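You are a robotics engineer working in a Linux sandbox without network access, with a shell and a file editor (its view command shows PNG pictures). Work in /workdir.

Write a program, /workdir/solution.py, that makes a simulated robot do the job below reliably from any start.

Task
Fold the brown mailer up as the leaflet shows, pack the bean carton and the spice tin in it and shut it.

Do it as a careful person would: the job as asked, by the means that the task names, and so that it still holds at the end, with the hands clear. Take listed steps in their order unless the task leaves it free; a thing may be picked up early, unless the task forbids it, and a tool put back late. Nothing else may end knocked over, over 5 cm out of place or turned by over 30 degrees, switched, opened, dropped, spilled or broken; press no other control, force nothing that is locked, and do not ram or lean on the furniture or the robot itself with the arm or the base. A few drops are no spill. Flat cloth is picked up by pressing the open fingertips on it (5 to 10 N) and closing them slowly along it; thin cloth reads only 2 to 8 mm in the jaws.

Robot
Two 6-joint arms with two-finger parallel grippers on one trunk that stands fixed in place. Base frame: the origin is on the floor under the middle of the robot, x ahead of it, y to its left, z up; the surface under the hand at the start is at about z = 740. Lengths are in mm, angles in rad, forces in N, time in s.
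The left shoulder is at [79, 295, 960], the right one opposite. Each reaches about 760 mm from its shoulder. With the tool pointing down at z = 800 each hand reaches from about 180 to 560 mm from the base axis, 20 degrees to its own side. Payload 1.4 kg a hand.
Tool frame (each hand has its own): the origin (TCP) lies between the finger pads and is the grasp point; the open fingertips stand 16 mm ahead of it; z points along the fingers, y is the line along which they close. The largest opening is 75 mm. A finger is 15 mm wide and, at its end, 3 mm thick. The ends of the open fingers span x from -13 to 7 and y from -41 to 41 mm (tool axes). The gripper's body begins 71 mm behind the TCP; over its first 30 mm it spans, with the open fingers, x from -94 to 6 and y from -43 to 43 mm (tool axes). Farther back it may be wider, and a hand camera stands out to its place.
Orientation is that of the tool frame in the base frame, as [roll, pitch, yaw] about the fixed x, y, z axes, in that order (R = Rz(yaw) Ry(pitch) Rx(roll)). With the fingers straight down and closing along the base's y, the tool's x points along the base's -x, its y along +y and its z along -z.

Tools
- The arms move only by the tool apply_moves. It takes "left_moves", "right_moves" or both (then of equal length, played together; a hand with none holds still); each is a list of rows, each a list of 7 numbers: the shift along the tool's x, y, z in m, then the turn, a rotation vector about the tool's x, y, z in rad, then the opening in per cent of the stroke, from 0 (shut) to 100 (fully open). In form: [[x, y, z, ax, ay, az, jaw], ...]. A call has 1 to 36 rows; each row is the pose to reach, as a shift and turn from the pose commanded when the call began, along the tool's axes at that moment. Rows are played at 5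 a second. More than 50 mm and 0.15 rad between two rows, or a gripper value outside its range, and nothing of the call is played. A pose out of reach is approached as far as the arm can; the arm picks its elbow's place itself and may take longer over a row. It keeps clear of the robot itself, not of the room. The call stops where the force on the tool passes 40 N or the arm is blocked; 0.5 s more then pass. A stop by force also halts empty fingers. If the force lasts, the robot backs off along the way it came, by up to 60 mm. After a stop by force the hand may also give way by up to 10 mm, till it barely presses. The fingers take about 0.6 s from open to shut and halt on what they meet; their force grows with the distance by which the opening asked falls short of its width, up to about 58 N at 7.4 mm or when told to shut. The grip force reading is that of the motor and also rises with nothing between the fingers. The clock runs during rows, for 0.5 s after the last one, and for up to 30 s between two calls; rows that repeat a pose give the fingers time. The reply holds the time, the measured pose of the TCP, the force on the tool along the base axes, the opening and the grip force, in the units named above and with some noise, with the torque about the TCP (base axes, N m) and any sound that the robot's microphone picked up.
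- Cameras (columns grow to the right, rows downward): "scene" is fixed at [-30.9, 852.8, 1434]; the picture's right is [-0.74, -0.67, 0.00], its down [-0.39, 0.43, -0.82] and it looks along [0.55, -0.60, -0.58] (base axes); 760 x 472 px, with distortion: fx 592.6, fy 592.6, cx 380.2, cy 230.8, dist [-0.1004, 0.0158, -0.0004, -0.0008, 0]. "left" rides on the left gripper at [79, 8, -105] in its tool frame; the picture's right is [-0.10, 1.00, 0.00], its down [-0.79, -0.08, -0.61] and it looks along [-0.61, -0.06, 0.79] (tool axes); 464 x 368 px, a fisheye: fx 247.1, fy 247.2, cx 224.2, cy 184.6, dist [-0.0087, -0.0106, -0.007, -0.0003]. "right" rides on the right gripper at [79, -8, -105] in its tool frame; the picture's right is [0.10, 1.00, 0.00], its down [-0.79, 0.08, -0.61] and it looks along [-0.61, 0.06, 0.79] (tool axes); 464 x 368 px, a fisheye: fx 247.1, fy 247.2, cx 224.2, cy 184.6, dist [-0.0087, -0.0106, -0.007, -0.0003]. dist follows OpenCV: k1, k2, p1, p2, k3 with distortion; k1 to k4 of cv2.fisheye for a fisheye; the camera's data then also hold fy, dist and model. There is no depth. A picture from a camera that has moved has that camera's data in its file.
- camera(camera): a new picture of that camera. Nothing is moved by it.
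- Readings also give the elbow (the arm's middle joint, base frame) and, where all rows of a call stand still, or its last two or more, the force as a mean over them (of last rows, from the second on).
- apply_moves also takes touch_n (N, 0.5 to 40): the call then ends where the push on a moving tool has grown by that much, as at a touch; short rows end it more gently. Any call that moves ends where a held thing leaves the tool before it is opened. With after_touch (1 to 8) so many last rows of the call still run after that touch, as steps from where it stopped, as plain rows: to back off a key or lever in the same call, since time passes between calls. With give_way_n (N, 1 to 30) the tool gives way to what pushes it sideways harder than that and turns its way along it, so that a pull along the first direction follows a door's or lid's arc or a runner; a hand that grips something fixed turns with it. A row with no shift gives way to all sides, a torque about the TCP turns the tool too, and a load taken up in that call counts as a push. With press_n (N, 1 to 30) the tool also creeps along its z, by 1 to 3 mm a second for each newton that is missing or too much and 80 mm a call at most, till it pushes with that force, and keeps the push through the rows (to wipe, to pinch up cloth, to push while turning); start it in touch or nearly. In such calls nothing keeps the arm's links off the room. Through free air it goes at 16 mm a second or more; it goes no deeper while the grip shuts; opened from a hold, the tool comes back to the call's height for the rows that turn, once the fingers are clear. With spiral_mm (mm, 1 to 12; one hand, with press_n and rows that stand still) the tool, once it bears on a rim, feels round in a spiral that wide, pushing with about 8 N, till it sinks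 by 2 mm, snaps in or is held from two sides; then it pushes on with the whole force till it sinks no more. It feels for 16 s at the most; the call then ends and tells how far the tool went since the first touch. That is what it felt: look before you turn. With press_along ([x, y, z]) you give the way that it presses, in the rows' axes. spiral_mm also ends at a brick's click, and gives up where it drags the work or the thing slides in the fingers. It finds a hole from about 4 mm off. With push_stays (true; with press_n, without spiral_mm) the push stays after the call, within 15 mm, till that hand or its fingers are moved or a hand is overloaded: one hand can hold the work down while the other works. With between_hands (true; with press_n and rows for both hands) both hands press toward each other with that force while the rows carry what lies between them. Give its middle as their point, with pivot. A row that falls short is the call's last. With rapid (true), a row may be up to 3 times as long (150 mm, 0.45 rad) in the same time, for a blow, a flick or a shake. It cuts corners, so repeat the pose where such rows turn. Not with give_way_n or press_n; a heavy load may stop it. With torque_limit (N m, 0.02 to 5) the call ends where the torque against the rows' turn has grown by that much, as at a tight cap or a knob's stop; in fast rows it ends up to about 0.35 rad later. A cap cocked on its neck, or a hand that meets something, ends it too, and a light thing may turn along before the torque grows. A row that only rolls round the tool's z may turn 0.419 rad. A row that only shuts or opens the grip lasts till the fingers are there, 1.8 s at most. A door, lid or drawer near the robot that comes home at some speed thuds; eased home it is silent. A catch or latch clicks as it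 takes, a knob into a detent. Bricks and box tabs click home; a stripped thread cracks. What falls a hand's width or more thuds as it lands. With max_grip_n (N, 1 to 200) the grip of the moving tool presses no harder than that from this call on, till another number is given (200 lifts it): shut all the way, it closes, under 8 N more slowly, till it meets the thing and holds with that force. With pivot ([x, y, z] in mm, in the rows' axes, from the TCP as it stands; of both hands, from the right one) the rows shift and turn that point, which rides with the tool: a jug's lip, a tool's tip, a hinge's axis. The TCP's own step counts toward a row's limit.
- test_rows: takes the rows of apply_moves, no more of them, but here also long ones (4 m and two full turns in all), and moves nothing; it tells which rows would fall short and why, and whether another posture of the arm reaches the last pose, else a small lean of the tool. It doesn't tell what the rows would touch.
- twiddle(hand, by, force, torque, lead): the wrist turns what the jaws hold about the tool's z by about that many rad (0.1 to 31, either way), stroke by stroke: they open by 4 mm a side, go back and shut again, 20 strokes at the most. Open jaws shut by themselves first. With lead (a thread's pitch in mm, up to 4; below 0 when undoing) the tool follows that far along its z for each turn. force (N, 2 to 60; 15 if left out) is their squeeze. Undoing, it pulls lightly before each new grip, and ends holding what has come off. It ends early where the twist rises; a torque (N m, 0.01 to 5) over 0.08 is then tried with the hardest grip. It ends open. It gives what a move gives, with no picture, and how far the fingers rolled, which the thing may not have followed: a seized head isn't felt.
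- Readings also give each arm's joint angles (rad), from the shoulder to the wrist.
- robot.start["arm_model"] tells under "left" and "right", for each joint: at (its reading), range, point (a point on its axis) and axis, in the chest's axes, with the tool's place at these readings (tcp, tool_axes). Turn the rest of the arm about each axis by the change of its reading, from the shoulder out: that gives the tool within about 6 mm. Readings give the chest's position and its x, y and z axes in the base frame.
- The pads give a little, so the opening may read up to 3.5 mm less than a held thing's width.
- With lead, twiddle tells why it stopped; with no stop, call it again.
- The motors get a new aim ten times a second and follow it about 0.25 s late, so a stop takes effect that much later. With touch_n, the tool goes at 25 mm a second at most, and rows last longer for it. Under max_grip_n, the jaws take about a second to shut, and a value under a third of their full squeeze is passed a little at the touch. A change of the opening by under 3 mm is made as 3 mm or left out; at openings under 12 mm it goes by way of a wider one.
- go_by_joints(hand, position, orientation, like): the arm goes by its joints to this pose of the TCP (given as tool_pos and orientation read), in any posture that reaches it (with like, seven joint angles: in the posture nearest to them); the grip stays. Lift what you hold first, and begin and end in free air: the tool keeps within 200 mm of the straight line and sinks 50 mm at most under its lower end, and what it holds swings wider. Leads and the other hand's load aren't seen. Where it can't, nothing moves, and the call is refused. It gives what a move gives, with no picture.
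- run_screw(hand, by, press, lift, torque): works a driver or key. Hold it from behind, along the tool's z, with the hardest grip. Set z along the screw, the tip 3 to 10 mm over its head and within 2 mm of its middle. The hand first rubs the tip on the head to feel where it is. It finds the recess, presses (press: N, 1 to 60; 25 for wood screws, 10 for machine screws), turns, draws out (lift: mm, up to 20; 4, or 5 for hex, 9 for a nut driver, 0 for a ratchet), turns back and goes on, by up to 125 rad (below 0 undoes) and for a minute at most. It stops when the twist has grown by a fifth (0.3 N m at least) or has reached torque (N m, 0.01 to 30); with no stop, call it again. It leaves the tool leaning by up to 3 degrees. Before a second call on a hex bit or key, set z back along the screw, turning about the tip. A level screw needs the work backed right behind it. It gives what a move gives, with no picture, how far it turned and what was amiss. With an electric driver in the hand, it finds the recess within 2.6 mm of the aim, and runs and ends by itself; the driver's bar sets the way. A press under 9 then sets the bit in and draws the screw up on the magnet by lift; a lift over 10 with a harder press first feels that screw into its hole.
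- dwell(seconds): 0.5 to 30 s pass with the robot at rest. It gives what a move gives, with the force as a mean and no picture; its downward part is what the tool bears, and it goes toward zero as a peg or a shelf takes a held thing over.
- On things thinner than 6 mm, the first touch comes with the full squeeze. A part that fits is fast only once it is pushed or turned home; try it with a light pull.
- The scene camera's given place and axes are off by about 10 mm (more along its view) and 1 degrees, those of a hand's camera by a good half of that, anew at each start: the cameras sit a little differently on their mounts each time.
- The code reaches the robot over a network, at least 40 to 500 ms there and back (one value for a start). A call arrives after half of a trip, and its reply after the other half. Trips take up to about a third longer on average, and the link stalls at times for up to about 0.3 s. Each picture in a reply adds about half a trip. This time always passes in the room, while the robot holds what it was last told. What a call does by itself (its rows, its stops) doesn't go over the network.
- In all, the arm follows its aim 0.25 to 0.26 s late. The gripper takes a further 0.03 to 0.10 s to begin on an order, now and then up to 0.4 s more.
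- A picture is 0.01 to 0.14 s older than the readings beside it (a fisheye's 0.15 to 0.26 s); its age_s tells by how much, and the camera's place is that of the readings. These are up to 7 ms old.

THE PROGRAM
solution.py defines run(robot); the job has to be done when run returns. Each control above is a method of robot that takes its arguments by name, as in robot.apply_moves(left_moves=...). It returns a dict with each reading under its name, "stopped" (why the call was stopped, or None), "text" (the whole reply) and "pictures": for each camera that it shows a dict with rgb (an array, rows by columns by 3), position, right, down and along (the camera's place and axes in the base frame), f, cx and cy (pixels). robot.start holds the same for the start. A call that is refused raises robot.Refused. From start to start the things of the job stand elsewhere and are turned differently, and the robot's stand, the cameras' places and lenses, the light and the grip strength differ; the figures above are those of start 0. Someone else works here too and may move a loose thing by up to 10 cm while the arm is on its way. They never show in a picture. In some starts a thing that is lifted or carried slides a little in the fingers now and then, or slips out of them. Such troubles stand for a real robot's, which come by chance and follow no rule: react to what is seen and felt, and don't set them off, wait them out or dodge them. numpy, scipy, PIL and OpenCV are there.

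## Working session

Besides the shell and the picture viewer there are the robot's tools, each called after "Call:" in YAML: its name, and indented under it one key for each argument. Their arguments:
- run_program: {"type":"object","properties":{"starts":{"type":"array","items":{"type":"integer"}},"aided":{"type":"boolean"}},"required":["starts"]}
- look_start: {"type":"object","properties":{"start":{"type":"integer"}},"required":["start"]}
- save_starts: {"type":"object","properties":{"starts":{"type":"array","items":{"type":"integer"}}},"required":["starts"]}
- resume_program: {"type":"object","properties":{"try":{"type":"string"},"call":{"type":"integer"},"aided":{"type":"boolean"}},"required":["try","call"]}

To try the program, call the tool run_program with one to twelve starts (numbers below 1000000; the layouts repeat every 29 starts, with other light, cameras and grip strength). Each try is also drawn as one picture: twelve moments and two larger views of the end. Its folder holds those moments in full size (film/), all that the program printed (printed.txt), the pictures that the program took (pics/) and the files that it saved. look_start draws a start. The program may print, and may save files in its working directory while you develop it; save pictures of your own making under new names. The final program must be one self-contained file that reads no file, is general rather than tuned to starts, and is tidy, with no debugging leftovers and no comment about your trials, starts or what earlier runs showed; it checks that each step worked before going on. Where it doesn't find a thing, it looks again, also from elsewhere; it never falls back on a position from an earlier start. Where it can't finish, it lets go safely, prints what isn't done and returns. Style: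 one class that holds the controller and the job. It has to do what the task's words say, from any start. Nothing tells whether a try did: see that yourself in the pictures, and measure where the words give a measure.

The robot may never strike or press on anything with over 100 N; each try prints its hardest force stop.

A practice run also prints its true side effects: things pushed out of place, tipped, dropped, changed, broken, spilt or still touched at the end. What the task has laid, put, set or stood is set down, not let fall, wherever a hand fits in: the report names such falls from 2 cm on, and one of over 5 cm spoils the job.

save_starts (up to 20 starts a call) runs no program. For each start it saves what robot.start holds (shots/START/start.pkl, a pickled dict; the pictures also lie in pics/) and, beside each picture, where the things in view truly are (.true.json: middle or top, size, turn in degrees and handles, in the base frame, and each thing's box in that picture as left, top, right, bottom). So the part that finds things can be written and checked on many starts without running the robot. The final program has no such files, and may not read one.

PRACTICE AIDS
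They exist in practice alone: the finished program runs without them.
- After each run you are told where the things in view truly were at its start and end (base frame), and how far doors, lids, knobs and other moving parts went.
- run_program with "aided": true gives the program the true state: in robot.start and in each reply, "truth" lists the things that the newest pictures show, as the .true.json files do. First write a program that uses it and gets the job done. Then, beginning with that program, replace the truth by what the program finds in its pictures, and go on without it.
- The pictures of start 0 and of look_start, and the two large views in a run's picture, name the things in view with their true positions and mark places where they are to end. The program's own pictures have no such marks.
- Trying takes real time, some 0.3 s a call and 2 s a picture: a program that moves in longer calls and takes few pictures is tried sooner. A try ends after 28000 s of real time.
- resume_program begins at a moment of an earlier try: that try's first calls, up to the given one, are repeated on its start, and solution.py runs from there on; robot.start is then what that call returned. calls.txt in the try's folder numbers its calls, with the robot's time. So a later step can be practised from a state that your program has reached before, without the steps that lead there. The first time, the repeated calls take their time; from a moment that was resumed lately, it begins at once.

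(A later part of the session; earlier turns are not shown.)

```bash
cd /workdir; cat dev/ops.py
```

```text
from bot3 import *
def pin_down(b,R,p,N=25,jaw=0):
    x,y=p; b.pinw=lambda F=(0,0,-N): W(R,[x,y,2],F)
    b.do(pin=[W(R,[x,y,20],jaw=jaw),W(R,[x,y,8])]); land(b,'pin',R,[x,y,3])
    b.do(pin=[b.pinw((0,0,-N*k)) for k in (.15,.4,.7,1)],hold=1)
def pin_up(b,z=25):
    w=b.pinw((0,0,0)); b.do(pin=[b.pinw((0,0,-12)),b.pinw((0,0,-4)),w,W(w.R,w.p+[0,0,z])])
def edge_lift(b,R,hinge,out,r,N,Tq,upto,cancel=.7,show=True,tries=2,ds=4,feel=True):
    """hinge: point on the hinge line, out: unit vector from the hinge to the edge"""
    hinge,out=A(*hinge,0),A(*out,0); h=b.hand('work'); k3=A(b.side,1,1)
    P=lambda d,z: hinge+out*d+Z*z
    for t_ in range(tries):
        b.do(work=[W(R,P(r+9,25),jaw=0),W(R,P(r+9,6))])
        if t_==0 and feel: land(b,'work',R,P(r+9,0))
        else: b.do(work=W(R,P(r+9,-1)),step=4,hold=1)
        ks=np.linspace(0,1,5)[1:]; pz=b.pinw().F[2]
        ws=[W(R,P(r+2,-1),-out*N*k-Z*3) for k in ks]; ps=[b.pinw(out*N*k*cancel+Z*pz) for k in ks]
        b.do(work=ws,pin=ps,hold=2)
        if show: b.st('load')
        ws=[];ps=[];a=0
        while a<upto:
            a=min(upto,a+np.degrees(ds/r)); c,s=cs(a); t=Tq*min(1,a/18); n=N
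            ws.append(W(R,P(r*c+2,r*s+.5),-n*(out*c+Z*s)+t*(Z*c-out*s))); ps.append(b.pinw(out*n*c*cancel+Z*pz))
        b.do(work=ws,pin=ps)
        if show: b.st('lift')
        c,s=cs(upto); ok=(b.loc(h)*k3-P(r*c,r*s))@out>-10
        b.do(work=[W(R,P(r*c+10,r*s+6)),W(R,P(r+20,r*s+6))],pin=[b.pinw()],step=15,hold=1)
        if show: b.st('free')
        if ok: return True
def fw(a,X=75,R=aim(180,30),Tq=0):
    c,s=cs(a)
    p=A(X,-61.6-67.4*c-1.5*s-6.5,1.5+67.4*s-1.5*c-13) if a<=80 else A(X,-61.6-55*c-4.5*s,1.5+55*s-1.5*c)
    return W(R,p,Tq*A(0,s,c))
def world(b): 
    b.M=np.eye(4)
def park(b,name,h,to,yaw=None):
    t=b.truth[name]; c=A(*t['centre']); world(b); y=t['yaw']
    az=(y-np.degrees(np.arctan2(c[1]-(300 if h=='left' else -300),c[0]-60))+90)%180-90+np.degrees(np.arctan2(c[1]-(300 if h=='left' else -300),c[0]-60))
    R=aim(az,15)
    b.jump(h,at(R,[c[0],c[1],800]))
    b.go(**{h:[(at(R,[c[0],c[1],790]),100),at(R,[c[0],c[1],743])]},hold=2)
    b.go(**{h:(None,0)},max_grip_n=12,hold=3); print(b.last[h+'_finger_gap'])
    R2=aim(az if yaw is None else yaw,15)
    b.go(**{h:[at(R,[c[0],c[1],790]),at(R2,[*to,790]),at(R2,[*to,750])]},hold=1)
    b.go(**{h:at(R2,[*to,742])},step=4,hold=1)
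    b.go(**{h:(None,100)},hold=2,max_grip_n=200); b.go(**{h:[at(R2,[*to,810]),(None,0)]})
def drag(b,goal,r=120,N=12,mu=.4,its=6):
    """goal: x,y,yaw of the blank"""
    Rs={'left':aim(-60,22),'right':aim(60,22)}; SG={'left':1,'right':-1}
    for it in range(its):
        b.retrack(); M=b.M.copy(); world(b); c=M[:2,3]; yaw=np.degrees(np.arctan2(M[1,0],M[0,0]))
        dy=(goal[2]-yaw+180)%360-180; d=A(*goal[:2])-c; print('drag',c,yaw)
        if abs(dy)<3 and np.linalg.norm(d)<8: break
        dy=np.clip(dy,-50,50)
        p=lambda h,k,z: A(*(c+d*k),z)+Rz(dy*(k-.5))@A(0,SG[h]*r,0)
        def P(h,k,z,n=0,t=0): return b.push(h,at(Rs[h],p(h,k,z)),N*(-Z*n+t*mu*unit(p(h,k+.01,z)-p(h,k,z))))
        both=lambda L,**kw: b.go(**{h:[P(h,*l) for l in L] for h in SG},**kw)
        for h in SG:
            if np.linalg.norm(b.loc(h)-p(h,0,790))>150: b.jump(h,P(h,0,790))
        both([(0,765),(0,749)]); touch(b,{h:(Rs[h],p(h,0,743)) for h in SG},True)
        n=int(max(np.linalg.norm(d),abs(dy)*r/57)/14)+1
        both([(0,743,k) for k in (0,.5,1,1)],hold=1)
        both([(k,743,1,1) for k in np.linspace(0,1,n+1)],hold=1)
        for h in SG: print('  end',b.loc(h)-p(h,1,743),b.force(h))
        both([(1,743,k) for k in (1,.5,0)]+[(1,765)])
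    b.retrack()

def touch(b,G,show=False):
    """G: hand -> (R, point on the surface); lands and corrects the hand's height"""
    d={h:4. for h in G}
    for it in range(5):
        b.go(**{h:at(G[h][0],G[h][1]-Z*d[h]) for h in G},step=3,hold=1)
        gap={h:b.loc(h)[2]-(G[h][1][2]-d[h]) for h in G}
        on={h:gap[h]>2.5 and b.force(h)[2]>4.5 for h in G}
        if all(on.values()): break
        for h in G: d[h]+=3*(not on[h])
    for h in G:
        e=G[h][1][2]-.1*gap[h]-b.loc(h)[2]; b.fix[h]=T(None,Z*e)@b.fix[h]
        if show: print('   touch',h,d[h],round(gap[h],1),round(e,1),round(b.fix[h][2,3],1),b.force(h))

def land(b,role,R,p):
    w=W(R,p); G=b.conv(b.hand(role),w); touch(b,{b.hand(role):(G[:3,:3],xf(G,TIP))},True)
def rod(a,r,x,e=30,tilt=60,az=168,lead=0,T=0):
    c,s=cs(a); R=aim(az,tilt,90)
    return W(R,[x,61.7+r*c+1.5*s-lead*s,1.5+r*s-1.5*c+lead*c],A(0,-s,c)*T,pt=(6.5,2.8+.2*e,16-e))

def rot(hinge,axis,a):
    R=rv(unit(axis)*np.radians(a)); h=A(*hinge); return T(R,h-R@h)
def flift(b,R,c0,n0,hinge,axis,N,Tq,angs,cancel=.7,off=7,pz=25,follow=0,show=True,via=None,lag=0):
    """friction lift of the edge point c0 (x,y), pushing along n0"""
    c0=A(*c0,0); n0=unit(A(*n0,0))
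    via=[c0-10*n0] if via is None else [A(*v,0) for v in via]
    b.do(work=[W(R,via[0]+Z*25,jaw=0),W(R,via[0]+Z*8)]); land(b,'work',R,via[0])
    b.do(work=[W(R,v+Z*.5) for v in via]+[W(R,c0+off*n0)],step=5,hold=1); show and b.st('slid')
    ks=(.25,.5,.75,1)
    b.do(work=[W(R,c0+off*n0,(n0*N-Z*2)*k) for k in ks],pin=[b.pinw(-n0*N*k*cancel-Z*pz) for k in ks],hold=1); show and b.st('load')
    for grp in angs:
        ws=[];ps=[]
        for a in grp:
            M=rot(hinge,axis,a); F=M[:3,:3]@(n0*N+Z*Tq*min(1,a/18))
            ws.append(W(rot(hinge,axis,max(0,a-lag)*follow)[:3,:3]@R,xf(M,c0+Z*.5)+n0*off,F)); ps.append(b.pinw(-F*[cancel,cancel,0]-Z*pz))
        b.do(work=ws,pin=ps); b.st('%.0f'%a)
def fsweep(a,X,R,Tq=5.6,N=9):
    c,s=cs(a); k=np.clip((a-85)/25,0,1)
    p1=A(X,-61.6-67.4*c-1.5*s-6.2,max(.5,1.5+67.4*s-1.5*c-13)); p2=A(X,-61.6-55*c-1.5*s-3*s,1.5+55*s-1.5*c)
    n=N*np.interp(a,[40,80],[1,0]); F=Tq*np.interp(a,[10,28],[0,1])*A(0,s,c)+n*A(0,c,-s)
    return W(R,p1*(1-k)+p2*k,F)
def touch(b,G,show=False):
    d={h:-1. for h in G}
    b.go(**{h:at(G[h][0],G[h][1]+Z*5) for h in G},step=3,hold=1); f0={h:b.force(h)[2] for h in G}; g0={h:b.loc(h)[2]-G[h][1][2]-5 for h in G}
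    for it in range(9):
        b.go(**{h:at(G[h][0],G[h][1]-Z*d[h]) for h in G},step=3,hold=1)
        gap={h:b.loc(h)[2]-(G[h][1][2]-d[h]) for h in G}; f={h:b.force(h)[2] for h in G}
        on={h:(gap[h]>2.5 and f[h]>4.5) or f[h]>9 for h in G}
        if all(on.values()): break
        for h in G: d[h]+=2*(not on[h])
    for h in G:
        e=G[h][1][2]-.07*f[h]-b.loc(h)[2]; b.fix[h]=T(None,Z*e)@b.fix[h]
        assert abs(e)<12,('touch',e)
        if show: print('   touch',h,d[h],'gap %.1f/%.1f f %.1f/%.1f fix %.1f'%(g0[h],gap[h],f0[h],f[h],b.fix[h][2,3]))
def land(b,role,R,p,pt=TIP):
    w=W(R,p,pt=pt); G=b.conv(b.hand(role),w); touch(b,{b.hand(role):(G[:3,:3],xf(G,TIP))},True)
def plift(b,R,c0,n0,hinge,axis,N,Tq,angs,cancel=.6,off=5,pz=25,follow=1,lag=0,g=75,gap=10):
    """friction lift with the pad of the outer finger"""
    c0=A(*c0,0); n0=unit(A(*n0,0)); pt=A(5,-np.sign(R[:,1]@n0)*g/2,16); Wp=lambda R,p,F=None,**k: W(R,p,F,pt=pt,**k)
    v=c0-gap*n0
    b.do(work=[Wp(R,v+Z*25,jaw=g/.75),Wp(R,v+Z*8)]); land(b,'work',R,v,pt)
    b.do(work=[Wp(R,v+Z*1),Wp(R,c0+off*n0+Z*.5)],step=5,hold=1); b.st('slid',pt=pt)
    ks=(.25,.5,.75,1)
    b.do(work=[Wp(R,c0+off*n0,(n0*N-Z*2)*k) for k in ks],pin=[b.pinw(-n0*N*k*cancel-Z*pz) for k in ks],hold=1); b.st('load',pt=pt)
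    for grp in angs:
        ws=[];ps=[]
        for a in grp:
            M=rot(hinge,axis,a); F=M[:3,:3]@(n0*N+Z*Tq*min(1,a/14))
            ws.append(Wp(rot(hinge,axis,max(0,a-lag)*follow)[:3,:3]@R,xf(M,c0+Z*.5)+n0*off,F)); ps.append(b.pinw(-F*[cancel,cancel,0]-Z*pz))
        b.do(work=ws,pin=ps); b.st('%.0f'%a,pt=pt)
    return pt
def flift(b,R,c0,n0,hinge,axis,N,Tq,angs,cancel=.55,off=5,pz=25,lag=7,gap=10,dn=4):
    c0=A(*c0,0); n0=unit(A(*n0,0)); v=c0-gap*n0
    b.do(work=[W(R,v+Z*25,jaw=0),W(R,v+Z*8)]); land(b,'work',R,v)
    b.do(work=[W(R,v+Z*1.5),W(R,c0+off*n0+Z*1)],step=5,hold=1)
    ks=(0,0,.33,.67,1)
    b.do(work=[W(R,c0+off*n0-Z,n0*N*k-Z*dn) for k in ks],pin=[b.pinw(-n0*N*k*cancel-Z*pz) for k in ks],hold=1); b.st('load')
    for grp in angs:
        ws=[];ps=[]
        for a in grp:
            M=rot(hinge,axis,a); F=M[:3,:3]@(n0*N+Z*Tq*min(1,a/16))
            ws.append(W(rot(hinge,axis,max(0,a-lag))[:3,:3]@R,xf(M,c0+Z*.5)+n0*off,F)); ps.append(b.pinw(-F*[cancel,cancel,0]-Z*pz))
        b.do(work=ws,pin=ps); b.st('%.0f'%a)
def flift(b,R,c0,n0,hinge,axis,N,Tq,top,da=2,cancel=.65,off=3,pz=25,follow=0,gap=10,dn=3,tries=4,a0=0):
    c0=A(*c0,0); n0=unit(A(*n0,0)); v=c0-gap*n0; h=b.hand('work')
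    for t in range(tries):
        b.do(work=[W(R,v+Z*25,jaw=0),W(R,v+Z*8)])
        if t==0: land(b,'work',R,v)
        b.do(work=[W(R,v+Z*1.5),W(R,c0+off*n0+Z*1)],step=5,hold=1)
        ks=(0,0,.33,.67,1)
        b.do(work=[W(R,c0+off*n0-Z,n0*N*k-Z*dn) for k in ks],pin=[b.pinw(-n0*N*k*cancel-Z*pz) for k in ks],hold=1); b.st('load')
        ws=[];ps=[]
        for a in np.arange(0,top+.1,da):
            M=rot(hinge,axis,a); F=M[:3,:3]@(n0*N+Z*Tq*min(1,a/18))
            ws.append(W(rot(hinge,axis,a*follow)[:3,:3]@R,xf(M,c0+Z*.5)+n0*off,F)); ps.append(b.pinw(-F*[cancel,cancel,0]-Z*pz))
        b.do(work=ws,pin=ps); b.st('lift')
        p=xf(M,c0); ok=(b.loc(h)*[b.side,1,1]-p)@n0<20
        b.do(work=[W(ws[-1].R,p-8*n0+Z*5),W(R,v+Z*(p[2]+5))],pin=b.pinw(),step=20); b.st('free')
        if ok: return True
        b.retrack()
def PL(lean,t=10): return Rx(-lean)@aim(180,t)
def bsweep(a,X=0,r=222):
    c,s=cs(a); d=np.interp(a,[0,30,55],[-20,-14,-3]); lean=np.interp(a,[70,150],[57,30])
    return W(PL(lean,np.interp(a,[40,100],[28,12])),[X,61.7+r*c-d*s,max(1,1.5+r*s+d*c)])
def bsweep(a,X=0,k=1):
    c,s=cs(a); d=np.interp(a,[0,30,55],[-20,-14,-3]); lean=np.interp(a,[70,150],[57,20]); r=np.interp(a,[60,105],[222,54])
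    T_=370/r*np.interp(a,[5,25],[0,1])*k; n=T_*np.interp(a,[60,70,110,125,150],[0,.6,.6,.7,.3])
    return W(PL(lean,np.interp(a,[40,100],[28,12])),[X,61.7+r*c-d*s,max(1,1.5+r*s+d*c)],T_*A(0,-s,c)-n*A(0,c,s))

def ear(a,sg=-1,r=44,z=34,y0=64,R=None):
    """finger pushing the ear of the front (sg=-1) or back wall at angle a"""
    c,s=cs(a); return W(R,[100+r*c+5*s,sg*(y0-r*s+6*c),z])
R90=aim(90,25)
def F2(x,z,psi=0,g=0,y=-8,F=None):
    """inner finger's tip at x,z"""
    return W(Ry(psi)@R90,[x,y,z],F,jaw=g/.75,pt=(5,g/2,16))
_do=Bot3.do
def _cdo(s,work=None,pin=None,**kw):
    ang=s.ang(); seen=set()
    for role,ws in (('work',work),('pin',pin)):
        if ws is None: continue
        h=s.hand(role); ws=ws if isinstance(ws,list) else [ws]
        for w in ws[::-1][::3]:
            G=w.G if s.side>0 else SM@w.G@ST
            for m in BX.check(h,G,w.jaw or 0,ang,s.M,lim=6,q0=s.q(h)).split(' | '):
                if m and not m.startswith(('tip','fing')) and (role,m.split()[0]) not in seen: seen.add((role,m.split()[0])); print('   !',role,m)
    r=_do(s,work,pin,**kw)
    g=BX.gap(s.true('left'),s.true('right'))
    if -500<g<8: print('   ! GAP',g)
    return r
Bot3.do=_cdo
def ROD(psi=58,t=20): return Ry(psi)@aim(90,t)
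def rootp(a,r,d=3): c,s=cs(a); return 103.3+r*c+d*s,max(3,1.5+r*s-d*c)
def ridgep(a,r,d=3): c,s=cs(a); return 103.3-r*s+d*c,69.5+r*c+d*s
def roll(b,pics=True):
    b.do(work=[F2(262,30,30),F2(262,6,58),F2(222,4,58)]); b.st('under')
    for grp in ((10,20,30,40),(50,60,70,80),(88,92)):
        b.do(work=[F2(*rootp(a,np.interp(a,[30,70],[118,110]),np.interp(a,[20,45],[12,3])),58,F=2.2*A(-cs(a)[1],0,cs(a)[0])) for a in grp],step=15); b.st('root %d'%grp[-1])
    for grp in ((10,25,40),(55,70,85)):
        b.do(work=[F2(*ridgep(a,42),np.interp(a,[0,85],[58,0]),F=5*A(-cs(a)[0],0,-cs(a)[1])) for a in grp],step=15); b.st('ridge %d'%grp[-1])
    b.do(work=[F2(61,76,0,60,F=(0,0,-5))],hold=2,step=8); b.st('open')
    if pics: b.pic('scene'); b.pic(b.hand('work'))
    for x,z,g in ((61,55,48),(65,35,41),(70,20,36)):
        b.do(work=[F2(x,z,0,g,F=(0,0,-4))],step=8,hold=1); b.st('down %d'%z)
    for g in (24,14,0):
        b.do(work=[W(R90,[105-max(g,10)/2,-8,20],jaw=g/.75)],hold=3); b.st('shut %d'%g); print(b.last[b.hand('work')+'_finger_gap'],b.last[b.hand('work')+'_grip_force'])
    if pics: b.pic(b.hand('work'))
    b.do(work=[W(R90,[100,-8,20],jaw=50)],hold=2); b.do(work=[W(R90,[100,-8,110])]); b.st('free')
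    if pics: b.pic('scene'); b.pic(b.hand('work'))
def wallw(a,sg,r,lean,t=12,k=1,X=0,d=4.5,n=.3):
    """finger on the outer face of the back (sg=1) or front wall"""
    c,s=cs(a); T_=370/r*k
    return W(PL(sg*lean,t),[X,sg*(61.7+r*c+d*s),max(1,1.5+r*s-d*c)],T_*A(0,-sg*s,c)-T_*n*A(0,sg*c,s))
def wall_est(b,sg):
    p=b.loc(b.hand('work')); y,z=sg*p[1]-61.7,p[2]-1.5; r=np.hypot(y,z); return np.degrees(np.arctan2(z,y)-0*r)-np.degrees(np.arcsin(4/r)),r
def press_wall(b,sg,a0,target,lean,X=0,pz=20,t=12,r=58):
    a=a0
    for it in range(7):
        est,rr=wall_est(b,sg); f=b.lf(b.hand('work')); b.st('  cmd %.0f est %.0f r %.0f'%(a,est,rr))
        if est>target-1.5 or np.linalg.norm(f)>30: break
        a2=a+min(7,target-est+1); ws=[wallw(x,sg,r,lean(x),t,X=X,n=0) for x in np.linspace(a,a2,4)[1:]]; a=a2
        b.do(work=ws,pin=b.pinw(-ws[-1].F*[.6,.6,0]-Z*pz),hold=1)
    ws=[wallw(x,sg,r,lean(x),t,k=np.interp(x,[95,150],[0,.8]),X=X,n=0) for x in np.arange(est,84,-10)]
    b.do(work=ws+[W(ws[-1].R,[X,sg*95,60])],pin=b.pinw((0,0,-15))); b.st('released')
def fsw(a,X,Tq=5.6,N=9):
    w=fsweep(a,X,None or np.eye(3),Tq,N); return W(PL(-np.interp(a,[20,90,145],[0,35,48]),15),w.p,w.F)
Bot3.swap=False
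Bot3.hand=lambda s,role: ('right','left')[(role=='pin')^(s.side<0)^s.swap]
def pin_down(b,R,p,N=25,jaw=0):
    x,y=p; g=[1.]; h=b.hand('pin'); b.pinw=lambda F=(0,0,-N): W(R,[x,y,2],A(*F)*[1,1,g[0]])
    b.do(pin=[W(R,[x,y,20],jaw=jaw),W(R,[x,y,8])]); land(b,'pin',R,[x,y,3])
    b.do(pin=[b.pinw((0,0,-N*k)) for k in (.15,.4,.6)],hold=1); f=b.lf(h)[2]
    g[0]=np.clip(.6*N/f,.4,1.5); b.do(pin=[b.pinw((0,0,-N*.8)),b.pinw()],hold=1); print('   pin',f,g,b.lf(h))
```

```bash
cd /workdir; cat dev/box.py dev/cal.py dev/coll.py dev/vis.py dev/mont.py; ls runs | tail -20; ls runs/073*
```

```text
from coll import *
def mirror(P): return [(-x,y) for x,y in P[::-1]]
def both(P): return P+mirror(P)
# name: parent, point on hinge, axis, outline
PAN={'base':(None,None,None,both([(103.3,-61.6),(103.3,61.6)])),
 'front':('base',(0,-61.6),(-1,0),both([(10,-129),(100,-129),(100,-61.6)])),
 'back':('base',(0,61.7),(1,0),both([(100,61.7),(100,129.6)])),
 'lid':('back',(0,129.6),(1,0),both([(92,129.6),(92,249.3)])),
 'tuck':('lid',(0,249.3),(1,0),both([(86,249.3),(86,292),(81,304),(69,310.5)]))}
SIDE={'fear':('front',100,[(100,-128),(131,-125),(155.5,-112),(155.5,-67),(100,-66)]),
 'bear':('back',100,[(100,66),(155.5,67),(155.5,112),(131,125),(100,128)]),
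 'wing':('lid',92,[(92,133),(110,140.5),(122,150),(133,162),(143,175),(149,185),(149,222),(92,243)]),
 'outer':('base',103.3,[(103.3,-62),(171.3,-62),(171.3,62),(103.3,62)]),
 'top':('outer',171.3,[(171.3,-58.5),(178,-58.5),(178,58.5),(171.3,58.5)]),
 'inner':('top',178,[(178,-58.5),(242,-55.7),(242,-45),(245,-42),(245,-23),(242,-20),(242,20),(245,23),(245,42),(242,45),(242,55.7),(178,58.5)])}
for n,(p,x,P) in SIDE.items():
    for s,sg in (('R',1),('L',-1)): PAN[n+s]=(p+s if p in SIDE else p,(sg*x,0),(0,-sg),P if sg>0 else mirror(P))
def panels(ang):
    F={}
    for n,(p,h,a,P) in PAN.items():
        if p is None: F[n]=T(None,[0,0,1.5]); continue
        R=rv(A(*a,0)*np.radians(ang.get(n,0))); h=A(*h,0); F[n]=F[p]@T(R,h-R@h)
    return F
def pdist(P,poly):
    poly=np.array(poly,float); a=poly; b=np.roll(poly,-1,0); d=b-a; v=P[:,None,:2]-a
    t=np.clip((v*d).sum(-1)/(d*d).sum(-1),0,1); e=np.linalg.norm(v-t[...,None]*d,axis=-1).min(1)
    cr=((a[:,1]>P[:,None,1])!=(b[:,1]>P[:,None,1]))&(P[:,None,0]<a[:,0]+d[:,0]*(P[:,None,1]-a[:,1])/np.where(d[:,1]==0,1e-9,d[:,1]))
    return np.hypot(np.where(cr.sum(1)%2==1,0,e),P[:,2])-1.5
def handpts(jaw):
    g=jaw*.375; out={}; zs=np.arange(16,-57,-3.)
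    xi=np.interp(-zs,[-16,-12,0,20,40,55],[3,-3.5,-15,-29,-46,-94]); th=np.interp(-zs,[-16,-11,0,10,20,40,56],[2.8,3.8,5.8,7.3,11,19.3,25])
    P=[(x,s*(g+t),z) for z,x0,t0 in zip(zs,xi,th) for x in np.linspace(x0,6.5,int((6.5-x0)/4)+2) for s in (1,-1) for t in (0,t0)]
    P=np.array(P); out['tip']=(P[P[:,2]>4],0); out['fing']=(P[P[:,2]<=4],0)
    out['body']=(np.array([(x,y,z) for x in np.linspace(-94,6,15) for y in np.linspace(-43,43,13) for z in np.linspace(-71,-101,5) if x in(-94,6) or abs(y)==43 or z in(-71,-101)]),0)
    out['cam']=(np.array([(x,0,-120) for x in range(0,91,6)]),17); out['mot']=(np.array([(-44,0,z) for z in range(-110,-180,-10)]),30)
    return out
def check(h,G,jaw,ang,M,lim=12,q0=None):
    q,e=K[h].ik(M@G,q0)
    if e>.2: return 'UNREACH %.0f q%s'%(e,np.degrees(q).round(0))
    parts={k:(xf(G,P),r) for k,(P,r) in handpts(jaw).items()}; C=centres(h,q)
    parts['wrist']=(xf(inv(M),C[6:13]),SP[6:13,4]-3); o=[]
    for n,F in panels(ang).items():
        for k,(P,r) in parts.items():
            d=(pdist(xf(inv(F),P),PAN[n][3])-r).min()
            if d<(lim if k not in('tip','fing') else 5) : o.append('%s-%s %.0f'%(k,n,d))
    for k in ('body','cam','wrist'):
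        P,r=parts[k]
        if (P[:,2]-r).min()<lim: o.append('%s-table %.0f'%(k,(P[:,2]-r).min()))
        W=xf(M,P); d=(np.hypot(np.maximum(W[:,0]-135,0),np.maximum(np.maximum(885-W[:,2],W[:,2]-925),0))-r).min()
        if d<25: o.append('%s-shelf %.0f'%(k,d))
    xm=(C[7:,0]-SP[7:,4]).min()
    if xm<172: o.append('near-robot %.0f'%xm)
    m=np.degrees(np.minimum(q-K[h].rng[:,0],K[h].rng[:,1]-q))
    if m.min()<10: o.append('J%d lim %.0f'%(m.argmin()+1,m.min()))
    return ' | '.join(o)
from scipy.spatial import cKDTree
_gap=gap
def gap(L,R,M=np.eye(4),jl=0,jr=0):
    g=_gap(L,R,M)
    if g<-500: return g
    a,b=handpts(jl),handpts(jr)
    for P,r in a.values():
        t=cKDTree(xf(L,P))
        for Q,r2 in b.values(): g=min(g,t.query(xf(R,Q))[0].min()-r-r2-5)
    return round(g)
from vis import *
from scipy.optimize import least_squares
def twist(x): return T(rv(x[3:6]),x[:3])
def untwist(M): return np.r_[M[:3,3],logr(M[:3,:3])]
ZI=A(12,5,0,-10,-20,-30,-40); XI=A(-3.5,-11,-15.4,-22.2,-28.8,-35.5,-42.6)
ZO=A(14.5,11,5,0,-10,-20,-30,-40,-50,-56); TO=A(2.95,3.8,4.8,5.8,7.3,10.9,15.15,19.3,23.4,24.85)
def finger_model(g=37.5):
    zi=np.arange(10,-40,-2.); zo=np.arange(14,-56,-2.); P=[];Tg=[];N=[]
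    for s in (1,-1):
        fi=lambda z:np.c_[np.interp(-z,-ZI,XI),0*z+s*g,z]; fo=lambda z:np.c_[0*z+6.5,s*(g+np.interp(-z,-ZO,TO)),z]
        P+=[fi(zi),fo(zo),[[5,s*(g+1),16.35]]*3]; Tg+=[fi(zi-.5)-fi(zi),fo(zo-.5)-fo(zo),[[0,.5,0]]*3]; N+=[np.tile([0,-s,0],(len(zi),1)),np.tile([0,s,0],(len(zo),1)),[[0,0,1]]*3]
    return np.concatenate(P),np.concatenate(Tg),np.concatenate(N).astype(float)
def fsearch(pic,V,C,mod,w):
    P,Tg,N=mod; uv=project(pic,xf(C,P)); tg=project(pic,xf(C,P+Tg))-uv; tg/=np.linalg.norm(tg,axis=1)[:,None]
    m=np.c_[tg[:,1],-tg[:,0]]; m*=np.sign((m*(project(pic,xf(C,P+N))-uv)).sum(1))[:,None]
    t=np.arange(-w-1.5,w+1.6,.5); Q=uv[:,None]+m[:,None]*t[None,:,None]
    v=map_coordinates(V,[Q[...,1],Q[...,0]],order=1,mode='nearest'); g=v[:,6:]+v[:,5:-1]+v[:,4:-2]-v[:,2:-4]-v[:,1:-5]-v[:,:-6]
    k=np.argmax(g,1);i=np.arange(len(P));kk=np.clip(k,1,g.shape[1]-2);a,b,c=g[i,kk-1],g[i,kk],g[i,kk+1]
    off=t[3:-3][kk]+.5*np.clip(.5*(a-c)/np.minimum(a-2*b+c,-1e-6),-1,1)
    return uv+m*off[:,None],m,(k==kk)&(b>25)
def fit_mount(pics,nominal):
    """nominal: camera in tool. returns x with true = twist(x)@nominal"""
    V=np.median([cv2.GaussianBlur(p['rgb'].astype('f4').mean(-1),(0,0),.6) for p in pics],0); pic=pics[0]; mod=finger_model(); x=np.zeros(6)
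    for w in (28,14,7,3,3):
        tgt,m,ok=fsearch(pic,V,inv(twist(x)@nominal),mod,w)
        f=lambda x:np.r_[((project(pic,xf(inv(twist(x)@nominal),mod[0]))-tgt)*m).sum(1)*ok,x/[6,6,6,.012,.012,.012]*1.5]
        r=least_squares(f,x,loss='cauchy',f_scale=max(.7,w/4),x_scale=[1,1,1,.01,.01,.01]); x=r.x
    return x,r.jac.T@r.jac,(np.abs(r.fun[:-6])[ok]<.7).sum()
def flat_info(pic,C):
    P,N=samples(HALF); uv=project(pic,xf(C,P)); H,W=pic['rgb'].shape[:2]; S,V=brown(pic)
    ui=project(pic,xf(C,P-4*N)); uo=project(pic,xf(C,P+4*N)); g=lambda I,u: map_coordinates(I,[u[:,1],u[:,0]],order=1,cval=np.nan)
    ok=(g(S,ui)-g(S,uo)>.2)&(g(V,uo)>g(V,ui)*.9); tg=project(pic,xf(C,P+np.cross(N,[0,0,.5])))-uv; tg/=np.linalg.norm(tg,axis=1)[:,None]; m=np.c_[tg[:,1],-tg[:,0]]
    Jm=np.stack([((project(pic,xf(twist(np.eye(6)[j]*1e-4)@C,P))-uv)*m).sum(1)[ok]/1e-4 for j in range(6)],1)
    cov=inv(Jm.T@Jm/1.5**2+np.diag([1e-4]*3+[1.]*3))+np.diag([.4**2]*3+[.0015**2]*3)
    return np.linalg.cholesky(inv(cov)).T
SQ=np.radians([.7,.7,.9,1.5,2,2.5])
class Cal:
    def __init__(s,kin,nominal): s.kin=kin; s.nominal=nominal; s.dq=np.zeros(6); s.mx=np.zeros(6)
    def true(s,Tr,q,dq=None): return s.kin.fk(q+(s.dq if dq is None else dq))@inv(s.kin.fk(q))@Tr
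    def cam(s,pic,q,dq=None,mx=None): return s.true(camT(pic)@inv(s.nominal),q,dq)@twist(s.mx if mx is None else mx)@s.nominal
def bundle(cals,obs,mounts,M0):
    hs=list(cals)
    def res(p):
        M=M0@T(rv([0,0,p[2]]),[p[0],p[1],0]); out=[]
        for i,h in enumerate(hs):
            dq,mx=p[3+12*i:9+12*i],p[9+12*i:15+12*i]
            out+=[dq/SQ,mounts[h][1]@(mx-mounts[h][0])]
            for pic,q,C,Lw in obs[h]: out.append(Lw@untwist(inv(cals[h].cam(pic,q,dq,mx))@M@inv(C)))
        return np.concatenate(out)
    p0=np.concatenate([np.zeros(3)]+[np.r_[np.zeros(6),mounts[h][0]] for h in hs])
    r=least_squares(res,p0,loss='soft_l1',f_scale=1.5,x_scale=[1,1,.01]+([.01]*6+[1]*3+[.01]*3)*len(hs)); p=r.x
    for i,h in enumerate(hs): cals[h].dq,cals[h].mx=p[3+12*i:9+12*i],p[9+12*i:15+12*i]
    return M0@T(rv([0,0,p[2]]),[p[0],p[1],0]),r
def mount_obs(pics,nominal):
    x,I,n=fit_mount(pics,nominal); cov=inv(I)*.6**2+np.diag([.3**2]*3+[.002**2]*3)
    return x,np.linalg.cholesky(inv(cov)).T,n
from lib import *
SP=np.load('/workdir/dev/spheres.npy'); FI=SP[:,0].astype(int)
_am=pickle.load(open('/workdir/shots/12/start.pkl','rb'))['arm_model']; K={h:Kin(_am[h]) for h in ('left','right')}
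def frames(h,q):
    M,pt,ax=K[h].fk(q,links=True); sg=1 if h=='left' else -1
    F=[]
    for a,b_,y in ((1,2,ax[1]),(2,3,ax[2]),(3,4,ax[3])):
        x=unit(pt[b_]-pt[a]); y=unit(y-x*(x@y)); F.append(T(np.c_[x,y,np.cross(x,y)],pt[a]))
    z=M[:3,2]; x=unit(ax[4]-z*(z@ax[4])); F.append(T(np.c_[x,np.cross(z,x),z],pt[5]))
    F.append(M@np.diag([1,sg,1,1.])); return np.array(F)
def centres(h,q):
    F=frames(h,q)[FI]; return np.einsum('sij,sj->si',F[:,:3,:3],SP[:,1:4])+F[:,:3,3]
def gapq(ql,qr):
    a,b=centres('left',ql),centres('right',qr)
    return (np.linalg.norm(a[:,None]-b[None],axis=-1)-SP[:,4,None]-SP[None,:,4]).min()
def gap(L,R,M=np.eye(4)):
    ql,e1=K['left'].ik(M@L); qr,e2=K['right'].ik(M@R)
    if e1>.2: return -1000
    if e2>.2: return -2000
    return round(gapq(ql,qr))
from lib import *
from scipy.ndimage import map_coordinates
def brown(pic):
    im=cv2.GaussianBlur(pic['rgb'].astype('f4'),(0,0),.7)+4
    return np.log(im[...,0]/im[...,2]),im.mean(-1)
HALF=[(10,-129),(100,-129),None,(101,-128),(131,-125),(155.5,-112),(155.5,-67),None,(159,-62),(170,-62),None,(174,-58.5),(242,-55.7),(242,-46),None,(245,-41),(245,-24),None,(242,-18),(242,18),None,(245,24),(245,41),None,(242,46),(242,55.7),(174,58.5),None,(170,62),(159,62),None,(155.5,67),(155.5,112),(131,125),(112,127),None,(110,140.5),(122,150),(133,162),(143,175),(149,185),(149,222),(96,241.5),None,(86,254),(86,292),(81,304),(69,310.5),(0,310.5)]
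def samples(half,ds=4):
    P=[];N=[]
    for a,b in zip(half,half[1:]):
        if a is None or b is None: continue
        a,b=A(*a),A(*b);l=np.linalg.norm(b-a);n=max(1,int(l/ds));d=(b-a)/l
        for i in range(n): P.append(a+(b-a)*(i+.5)/n);N.append([d[1],-d[0]])
    P,N=np.array(P),np.array(N)
    P=np.r_[P,P*[-1,1]];N=np.r_[N,N*[-1,1]]
    return np.c_[P,0*P[:,0]+2.],np.c_[N,0*P[:,0]]
def fit_flat(pic,C,half=None,wins=(24,12,6,3,3),show=None):
    """C: box->camera"""
    P,N=samples(half or HALF); S,V=brown(pic); H,Wd=S.shape
    for w in wins:
        uv=project(pic,xf(C,P)); n=project(pic,xf(C,P+N*.5))-uv
        tg=project(pic,xf(C,P+np.cross(N,[0,0,.5])))-uv; tg/=np.linalg.norm(tg,axis=1)[:,None]
        m=np.c_[tg[:,1],-tg[:,0]]; m*=np.sign((m*n).sum(1))[:,None]
        t=np.arange(-w-3,w+3.1,.5); Q=uv[:,None]+m[:,None]*t[None,:,None]
        s=map_coordinates(S,[Q[...,1],Q[...,0]],order=1,cval=np.nan);v=map_coordinates(V,[Q[...,1],Q[...,0]],order=1,cval=np.nan)
        g=s[:,:-12]+s[:,2:-10]+s[:,4:-8]-s[:,8:-4]-s[:,10:-2]-s[:,12:]; g/=3
        g[~(v[:,12:]>v[:,:-12]*.9)]=0; g=np.nan_to_num(g)
        k=np.argmax(g*(1-.3*np.abs(t[6:-6])/w),1); i=np.arange(len(P)); kk=np.clip(k,1,g.shape[1]-2)
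        a,b_,c=g[i,kk-1],g[i,kk],g[i,kk+1]; off=t[6:-6][kk]+.5*np.clip(.5*(a-c)/np.minimum(a-2*b_+c,-1e-6),-1,1)
        ok=(b_>.15)&(k==kk); tgt=uv+m*off[:,None]
        for it in range(4):
            f=lambda x:((project(pic,xf(T(rv(x[3:]),x[:3])@C,P[ok]))-tgt[ok])*m[ok]).sum(1)
            r=f(np.zeros(6)); Jm=np.stack([(f(np.eye(6)[j]*1e-4)-r)/1e-4 for j in range(6)],1)
            wt=1/(1+(r/max(.7,w/4))**2)
            x=-np.linalg.solve(Jm.T@(Jm*wt[:,None])+np.diag([1e-2]*3+[3e2]*3),Jm.T@(wt*r)); C=T(rv(x[3:]),x[:3])@C
    return C,int((np.abs(r)<1).sum()),float(np.median(np.abs(r)))
def rect(pic,C,s=3,x0=-260,x1=260,y0=-145,y1=325,z=2.):
    X,Y=np.meshgrid(np.arange(x0,x1,1/s),np.arange(y1,y0,-1/s)); Pc=xf(C,np.stack([X,Y,0*X+z],-1))
    uv=project(pic,Pc).astype('f4'); return cv2.remap(pic['rgb'][...,::-1].copy(),uv[...,0],uv[...,1],cv2.INTER_CUBIC)
import sys,cv2,glob,numpy as np
# mont.py run pattern scale cols [from] [to]
run,pat,sc,cols=sys.argv[1],sys.argv[2],float(sys.argv[3]),int(sys.argv[4])
d=glob.glob('/workdir/runs/%s*'%run)[0]
fs=sorted(f for p in pat.split(',') for f in glob.glob(d+'/'+p))
a=int(sys.argv[5]) if len(sys.argv)>5 else 0; z=int(sys.argv[6]) if len(sys.argv)>6 else None
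fs=fs[a:z]; ims=[]
for f in fs:
    i=cv2.imread(f); i=cv2.resize(i,None,fx=sc,fy=sc,interpolation=cv2.INTER_CUBIC if sc>1 else cv2.INTER_AREA)
    if ('left' in f or 'right' in f) and '/pics/' in f: i=i[::-1,::-1].copy()
    cv2.putText(i,f.split('/')[-1][:-4],(5,18),0,.6,(0,0,255),2); ims.append(i)
H=max(i.shape[0] for i in ims);W=max(i.shape[1] for i in ims)
ims=[cv2.copyMakeBorder(i,0,H-i.shape[0],0,W-i.shape[1],0) for i in ims]
while len(ims)%cols: ims.append(ims[0]*0)
cv2.imwrite('/workdir/tmp/m.png',np.vstack([np.hstack(ims[i:i+cols]) for i in range(0,len(ims),cols)]))
054_start12
055_start12
056_start12
057_start12
058_start12
059_start12
060_start12
061_start12
062_start12
063_start12
064_start12
065_start12
066_start12
067_start12
068_start12
069_start12
070_start12
071_start12
072_start12
073_start12
calls.txt
film
film.png
log.pkl
pics
printed.txt
solution.py
state.pkl
```

View /workdir/start0/pics/000_scene.png

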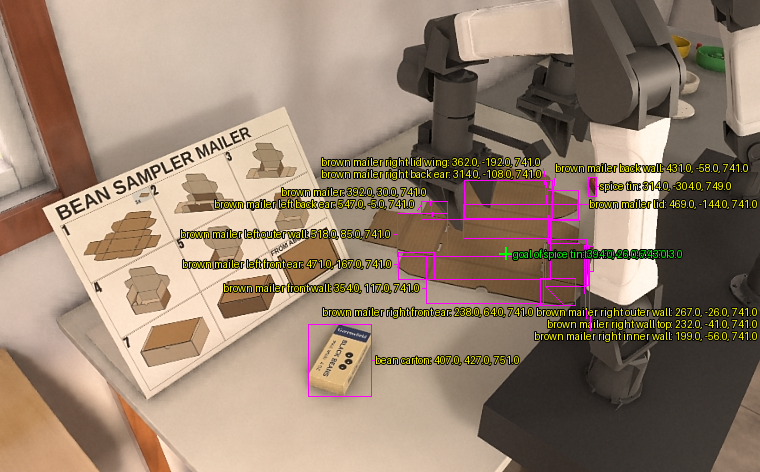

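```bash
cd /workdir; ls runs/070*/pics runs/072*/pics runs/073*/pics | tr '\n' ' '; python dev/mont.py 070 'pics/*right.png' 0.8 4; cat runs/073*/calls.txt | tail -5; python - <<'E'
import pickle
L=pickle.load(open('/workdir/runs/073_start12/log.pkl','rb'))
print(L[-1][2]['text'])
print([ (i,n,list(r.get('pictures',{}))) for i,(n,k,r,c) in enumerate(L) if r.get('pictures')][-12:])
print(L[-1][2].keys())
E
```

```text
runs/070_start12/pics: 155_scene.json 155_scene.png 156_right.json 156_right.png 164_right.json 164_right.png 167_scene.json 167_scene.png 168_right.json 168_right.png  runs/072_start12/pics: 175_right.json 175_right.png 176_left.json 176_left.png 180_right.json 180_right.png  runs/073_start12/pics: 160_scene.json 160_scene.png 132 232.8 s apply_moves
133 234.1 s apply_moves
134 235.4 s apply_moves
135 237.5 s apply_moves
136 239.8 s apply_moves
t: 239.8
left_tool_pos: [333.2, 86.5, 758.0]
left_orientation: [-3.112, 0.321, -2.899]
left_wrist_force: [-0.3, 0.7, 1.5]
left_torque: [0.02, -0.02, 0.01]
left_finger_gap: 0.0
left_grip_force: 41.9
left_joint angles: [0.679, 0.518, 0.0, 2.129, 0.271, 1.806, 0.89]
left_elbow: [177.0, 204.9, 1188.9]
right_tool_pos: [354.1, -51.0, 758.8]
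right_orientation: [-3.14, 0.693, -2.925]
right_wrist_force: [-2.4, -1.7, 7.6]
right_torque: [-0.04, 0.0, -0.02]
right_finger_gap: 0.4
right_grip_force: 1.3
right_joint angles: [0.808, 0.51, 0.0, 2.318, -0.288, 1.937, 0.478]
right_elbow: [162.9, -192.0, 1190.0]
left joints allow a turn about the tool's z of: [0.524, -1.047]
right joints allow a turn about the tool's z of: [1.571, -2.618]
chest position: [-0.2, 0.0, 959.8]
chest axes: [[1.0, 0.0, 0.0001], [0.0, 1.0, 0.0], [-0.0001, 0.0, 1.0]]
stops so far: 1, the hardest at 40 N
stopped in row 6 (right hand): the force on the tool passed its limit at 40 N (the readings are from after the stop); the commanded pose is now the measured one
[(6, 'camera', ['left']), (9, 'camera', ['left']), (12, 'camera', ['left']), (15, 'camera', ['left']), (19, 'camera', ['right']), (22, 'camera', ['right']), (25, 'camera', ['right']), (28, 'camera', ['right']), (31, 'camera', ['right']), (36, 'camera', ['left']), (38, 'camera', ['left']), (121, 'camera', ['scene'])]
dict_keys(['stopped', 'text', 't', 'left_tool_pos', 'left_orientation', 'left_wrist_force', 'left_torque', 'left_finger_gap', 'left_grip_force', 'left_joint angles', 'left_elbow', 'right_tool_pos', 'right_orientation', 'right_wrist_force', 'right_torque', 'right_finger_gap', 'right_grip_force', 'right_joint angles', 'right_elbow', "left joints allow a turn about the tool's z of", "right joints allow a turn about the tool's z of", 'chest position', 'chest axes', 'stops so far', 'stopped in row 6 (right hand)', 'truth', 'pictures'])
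```

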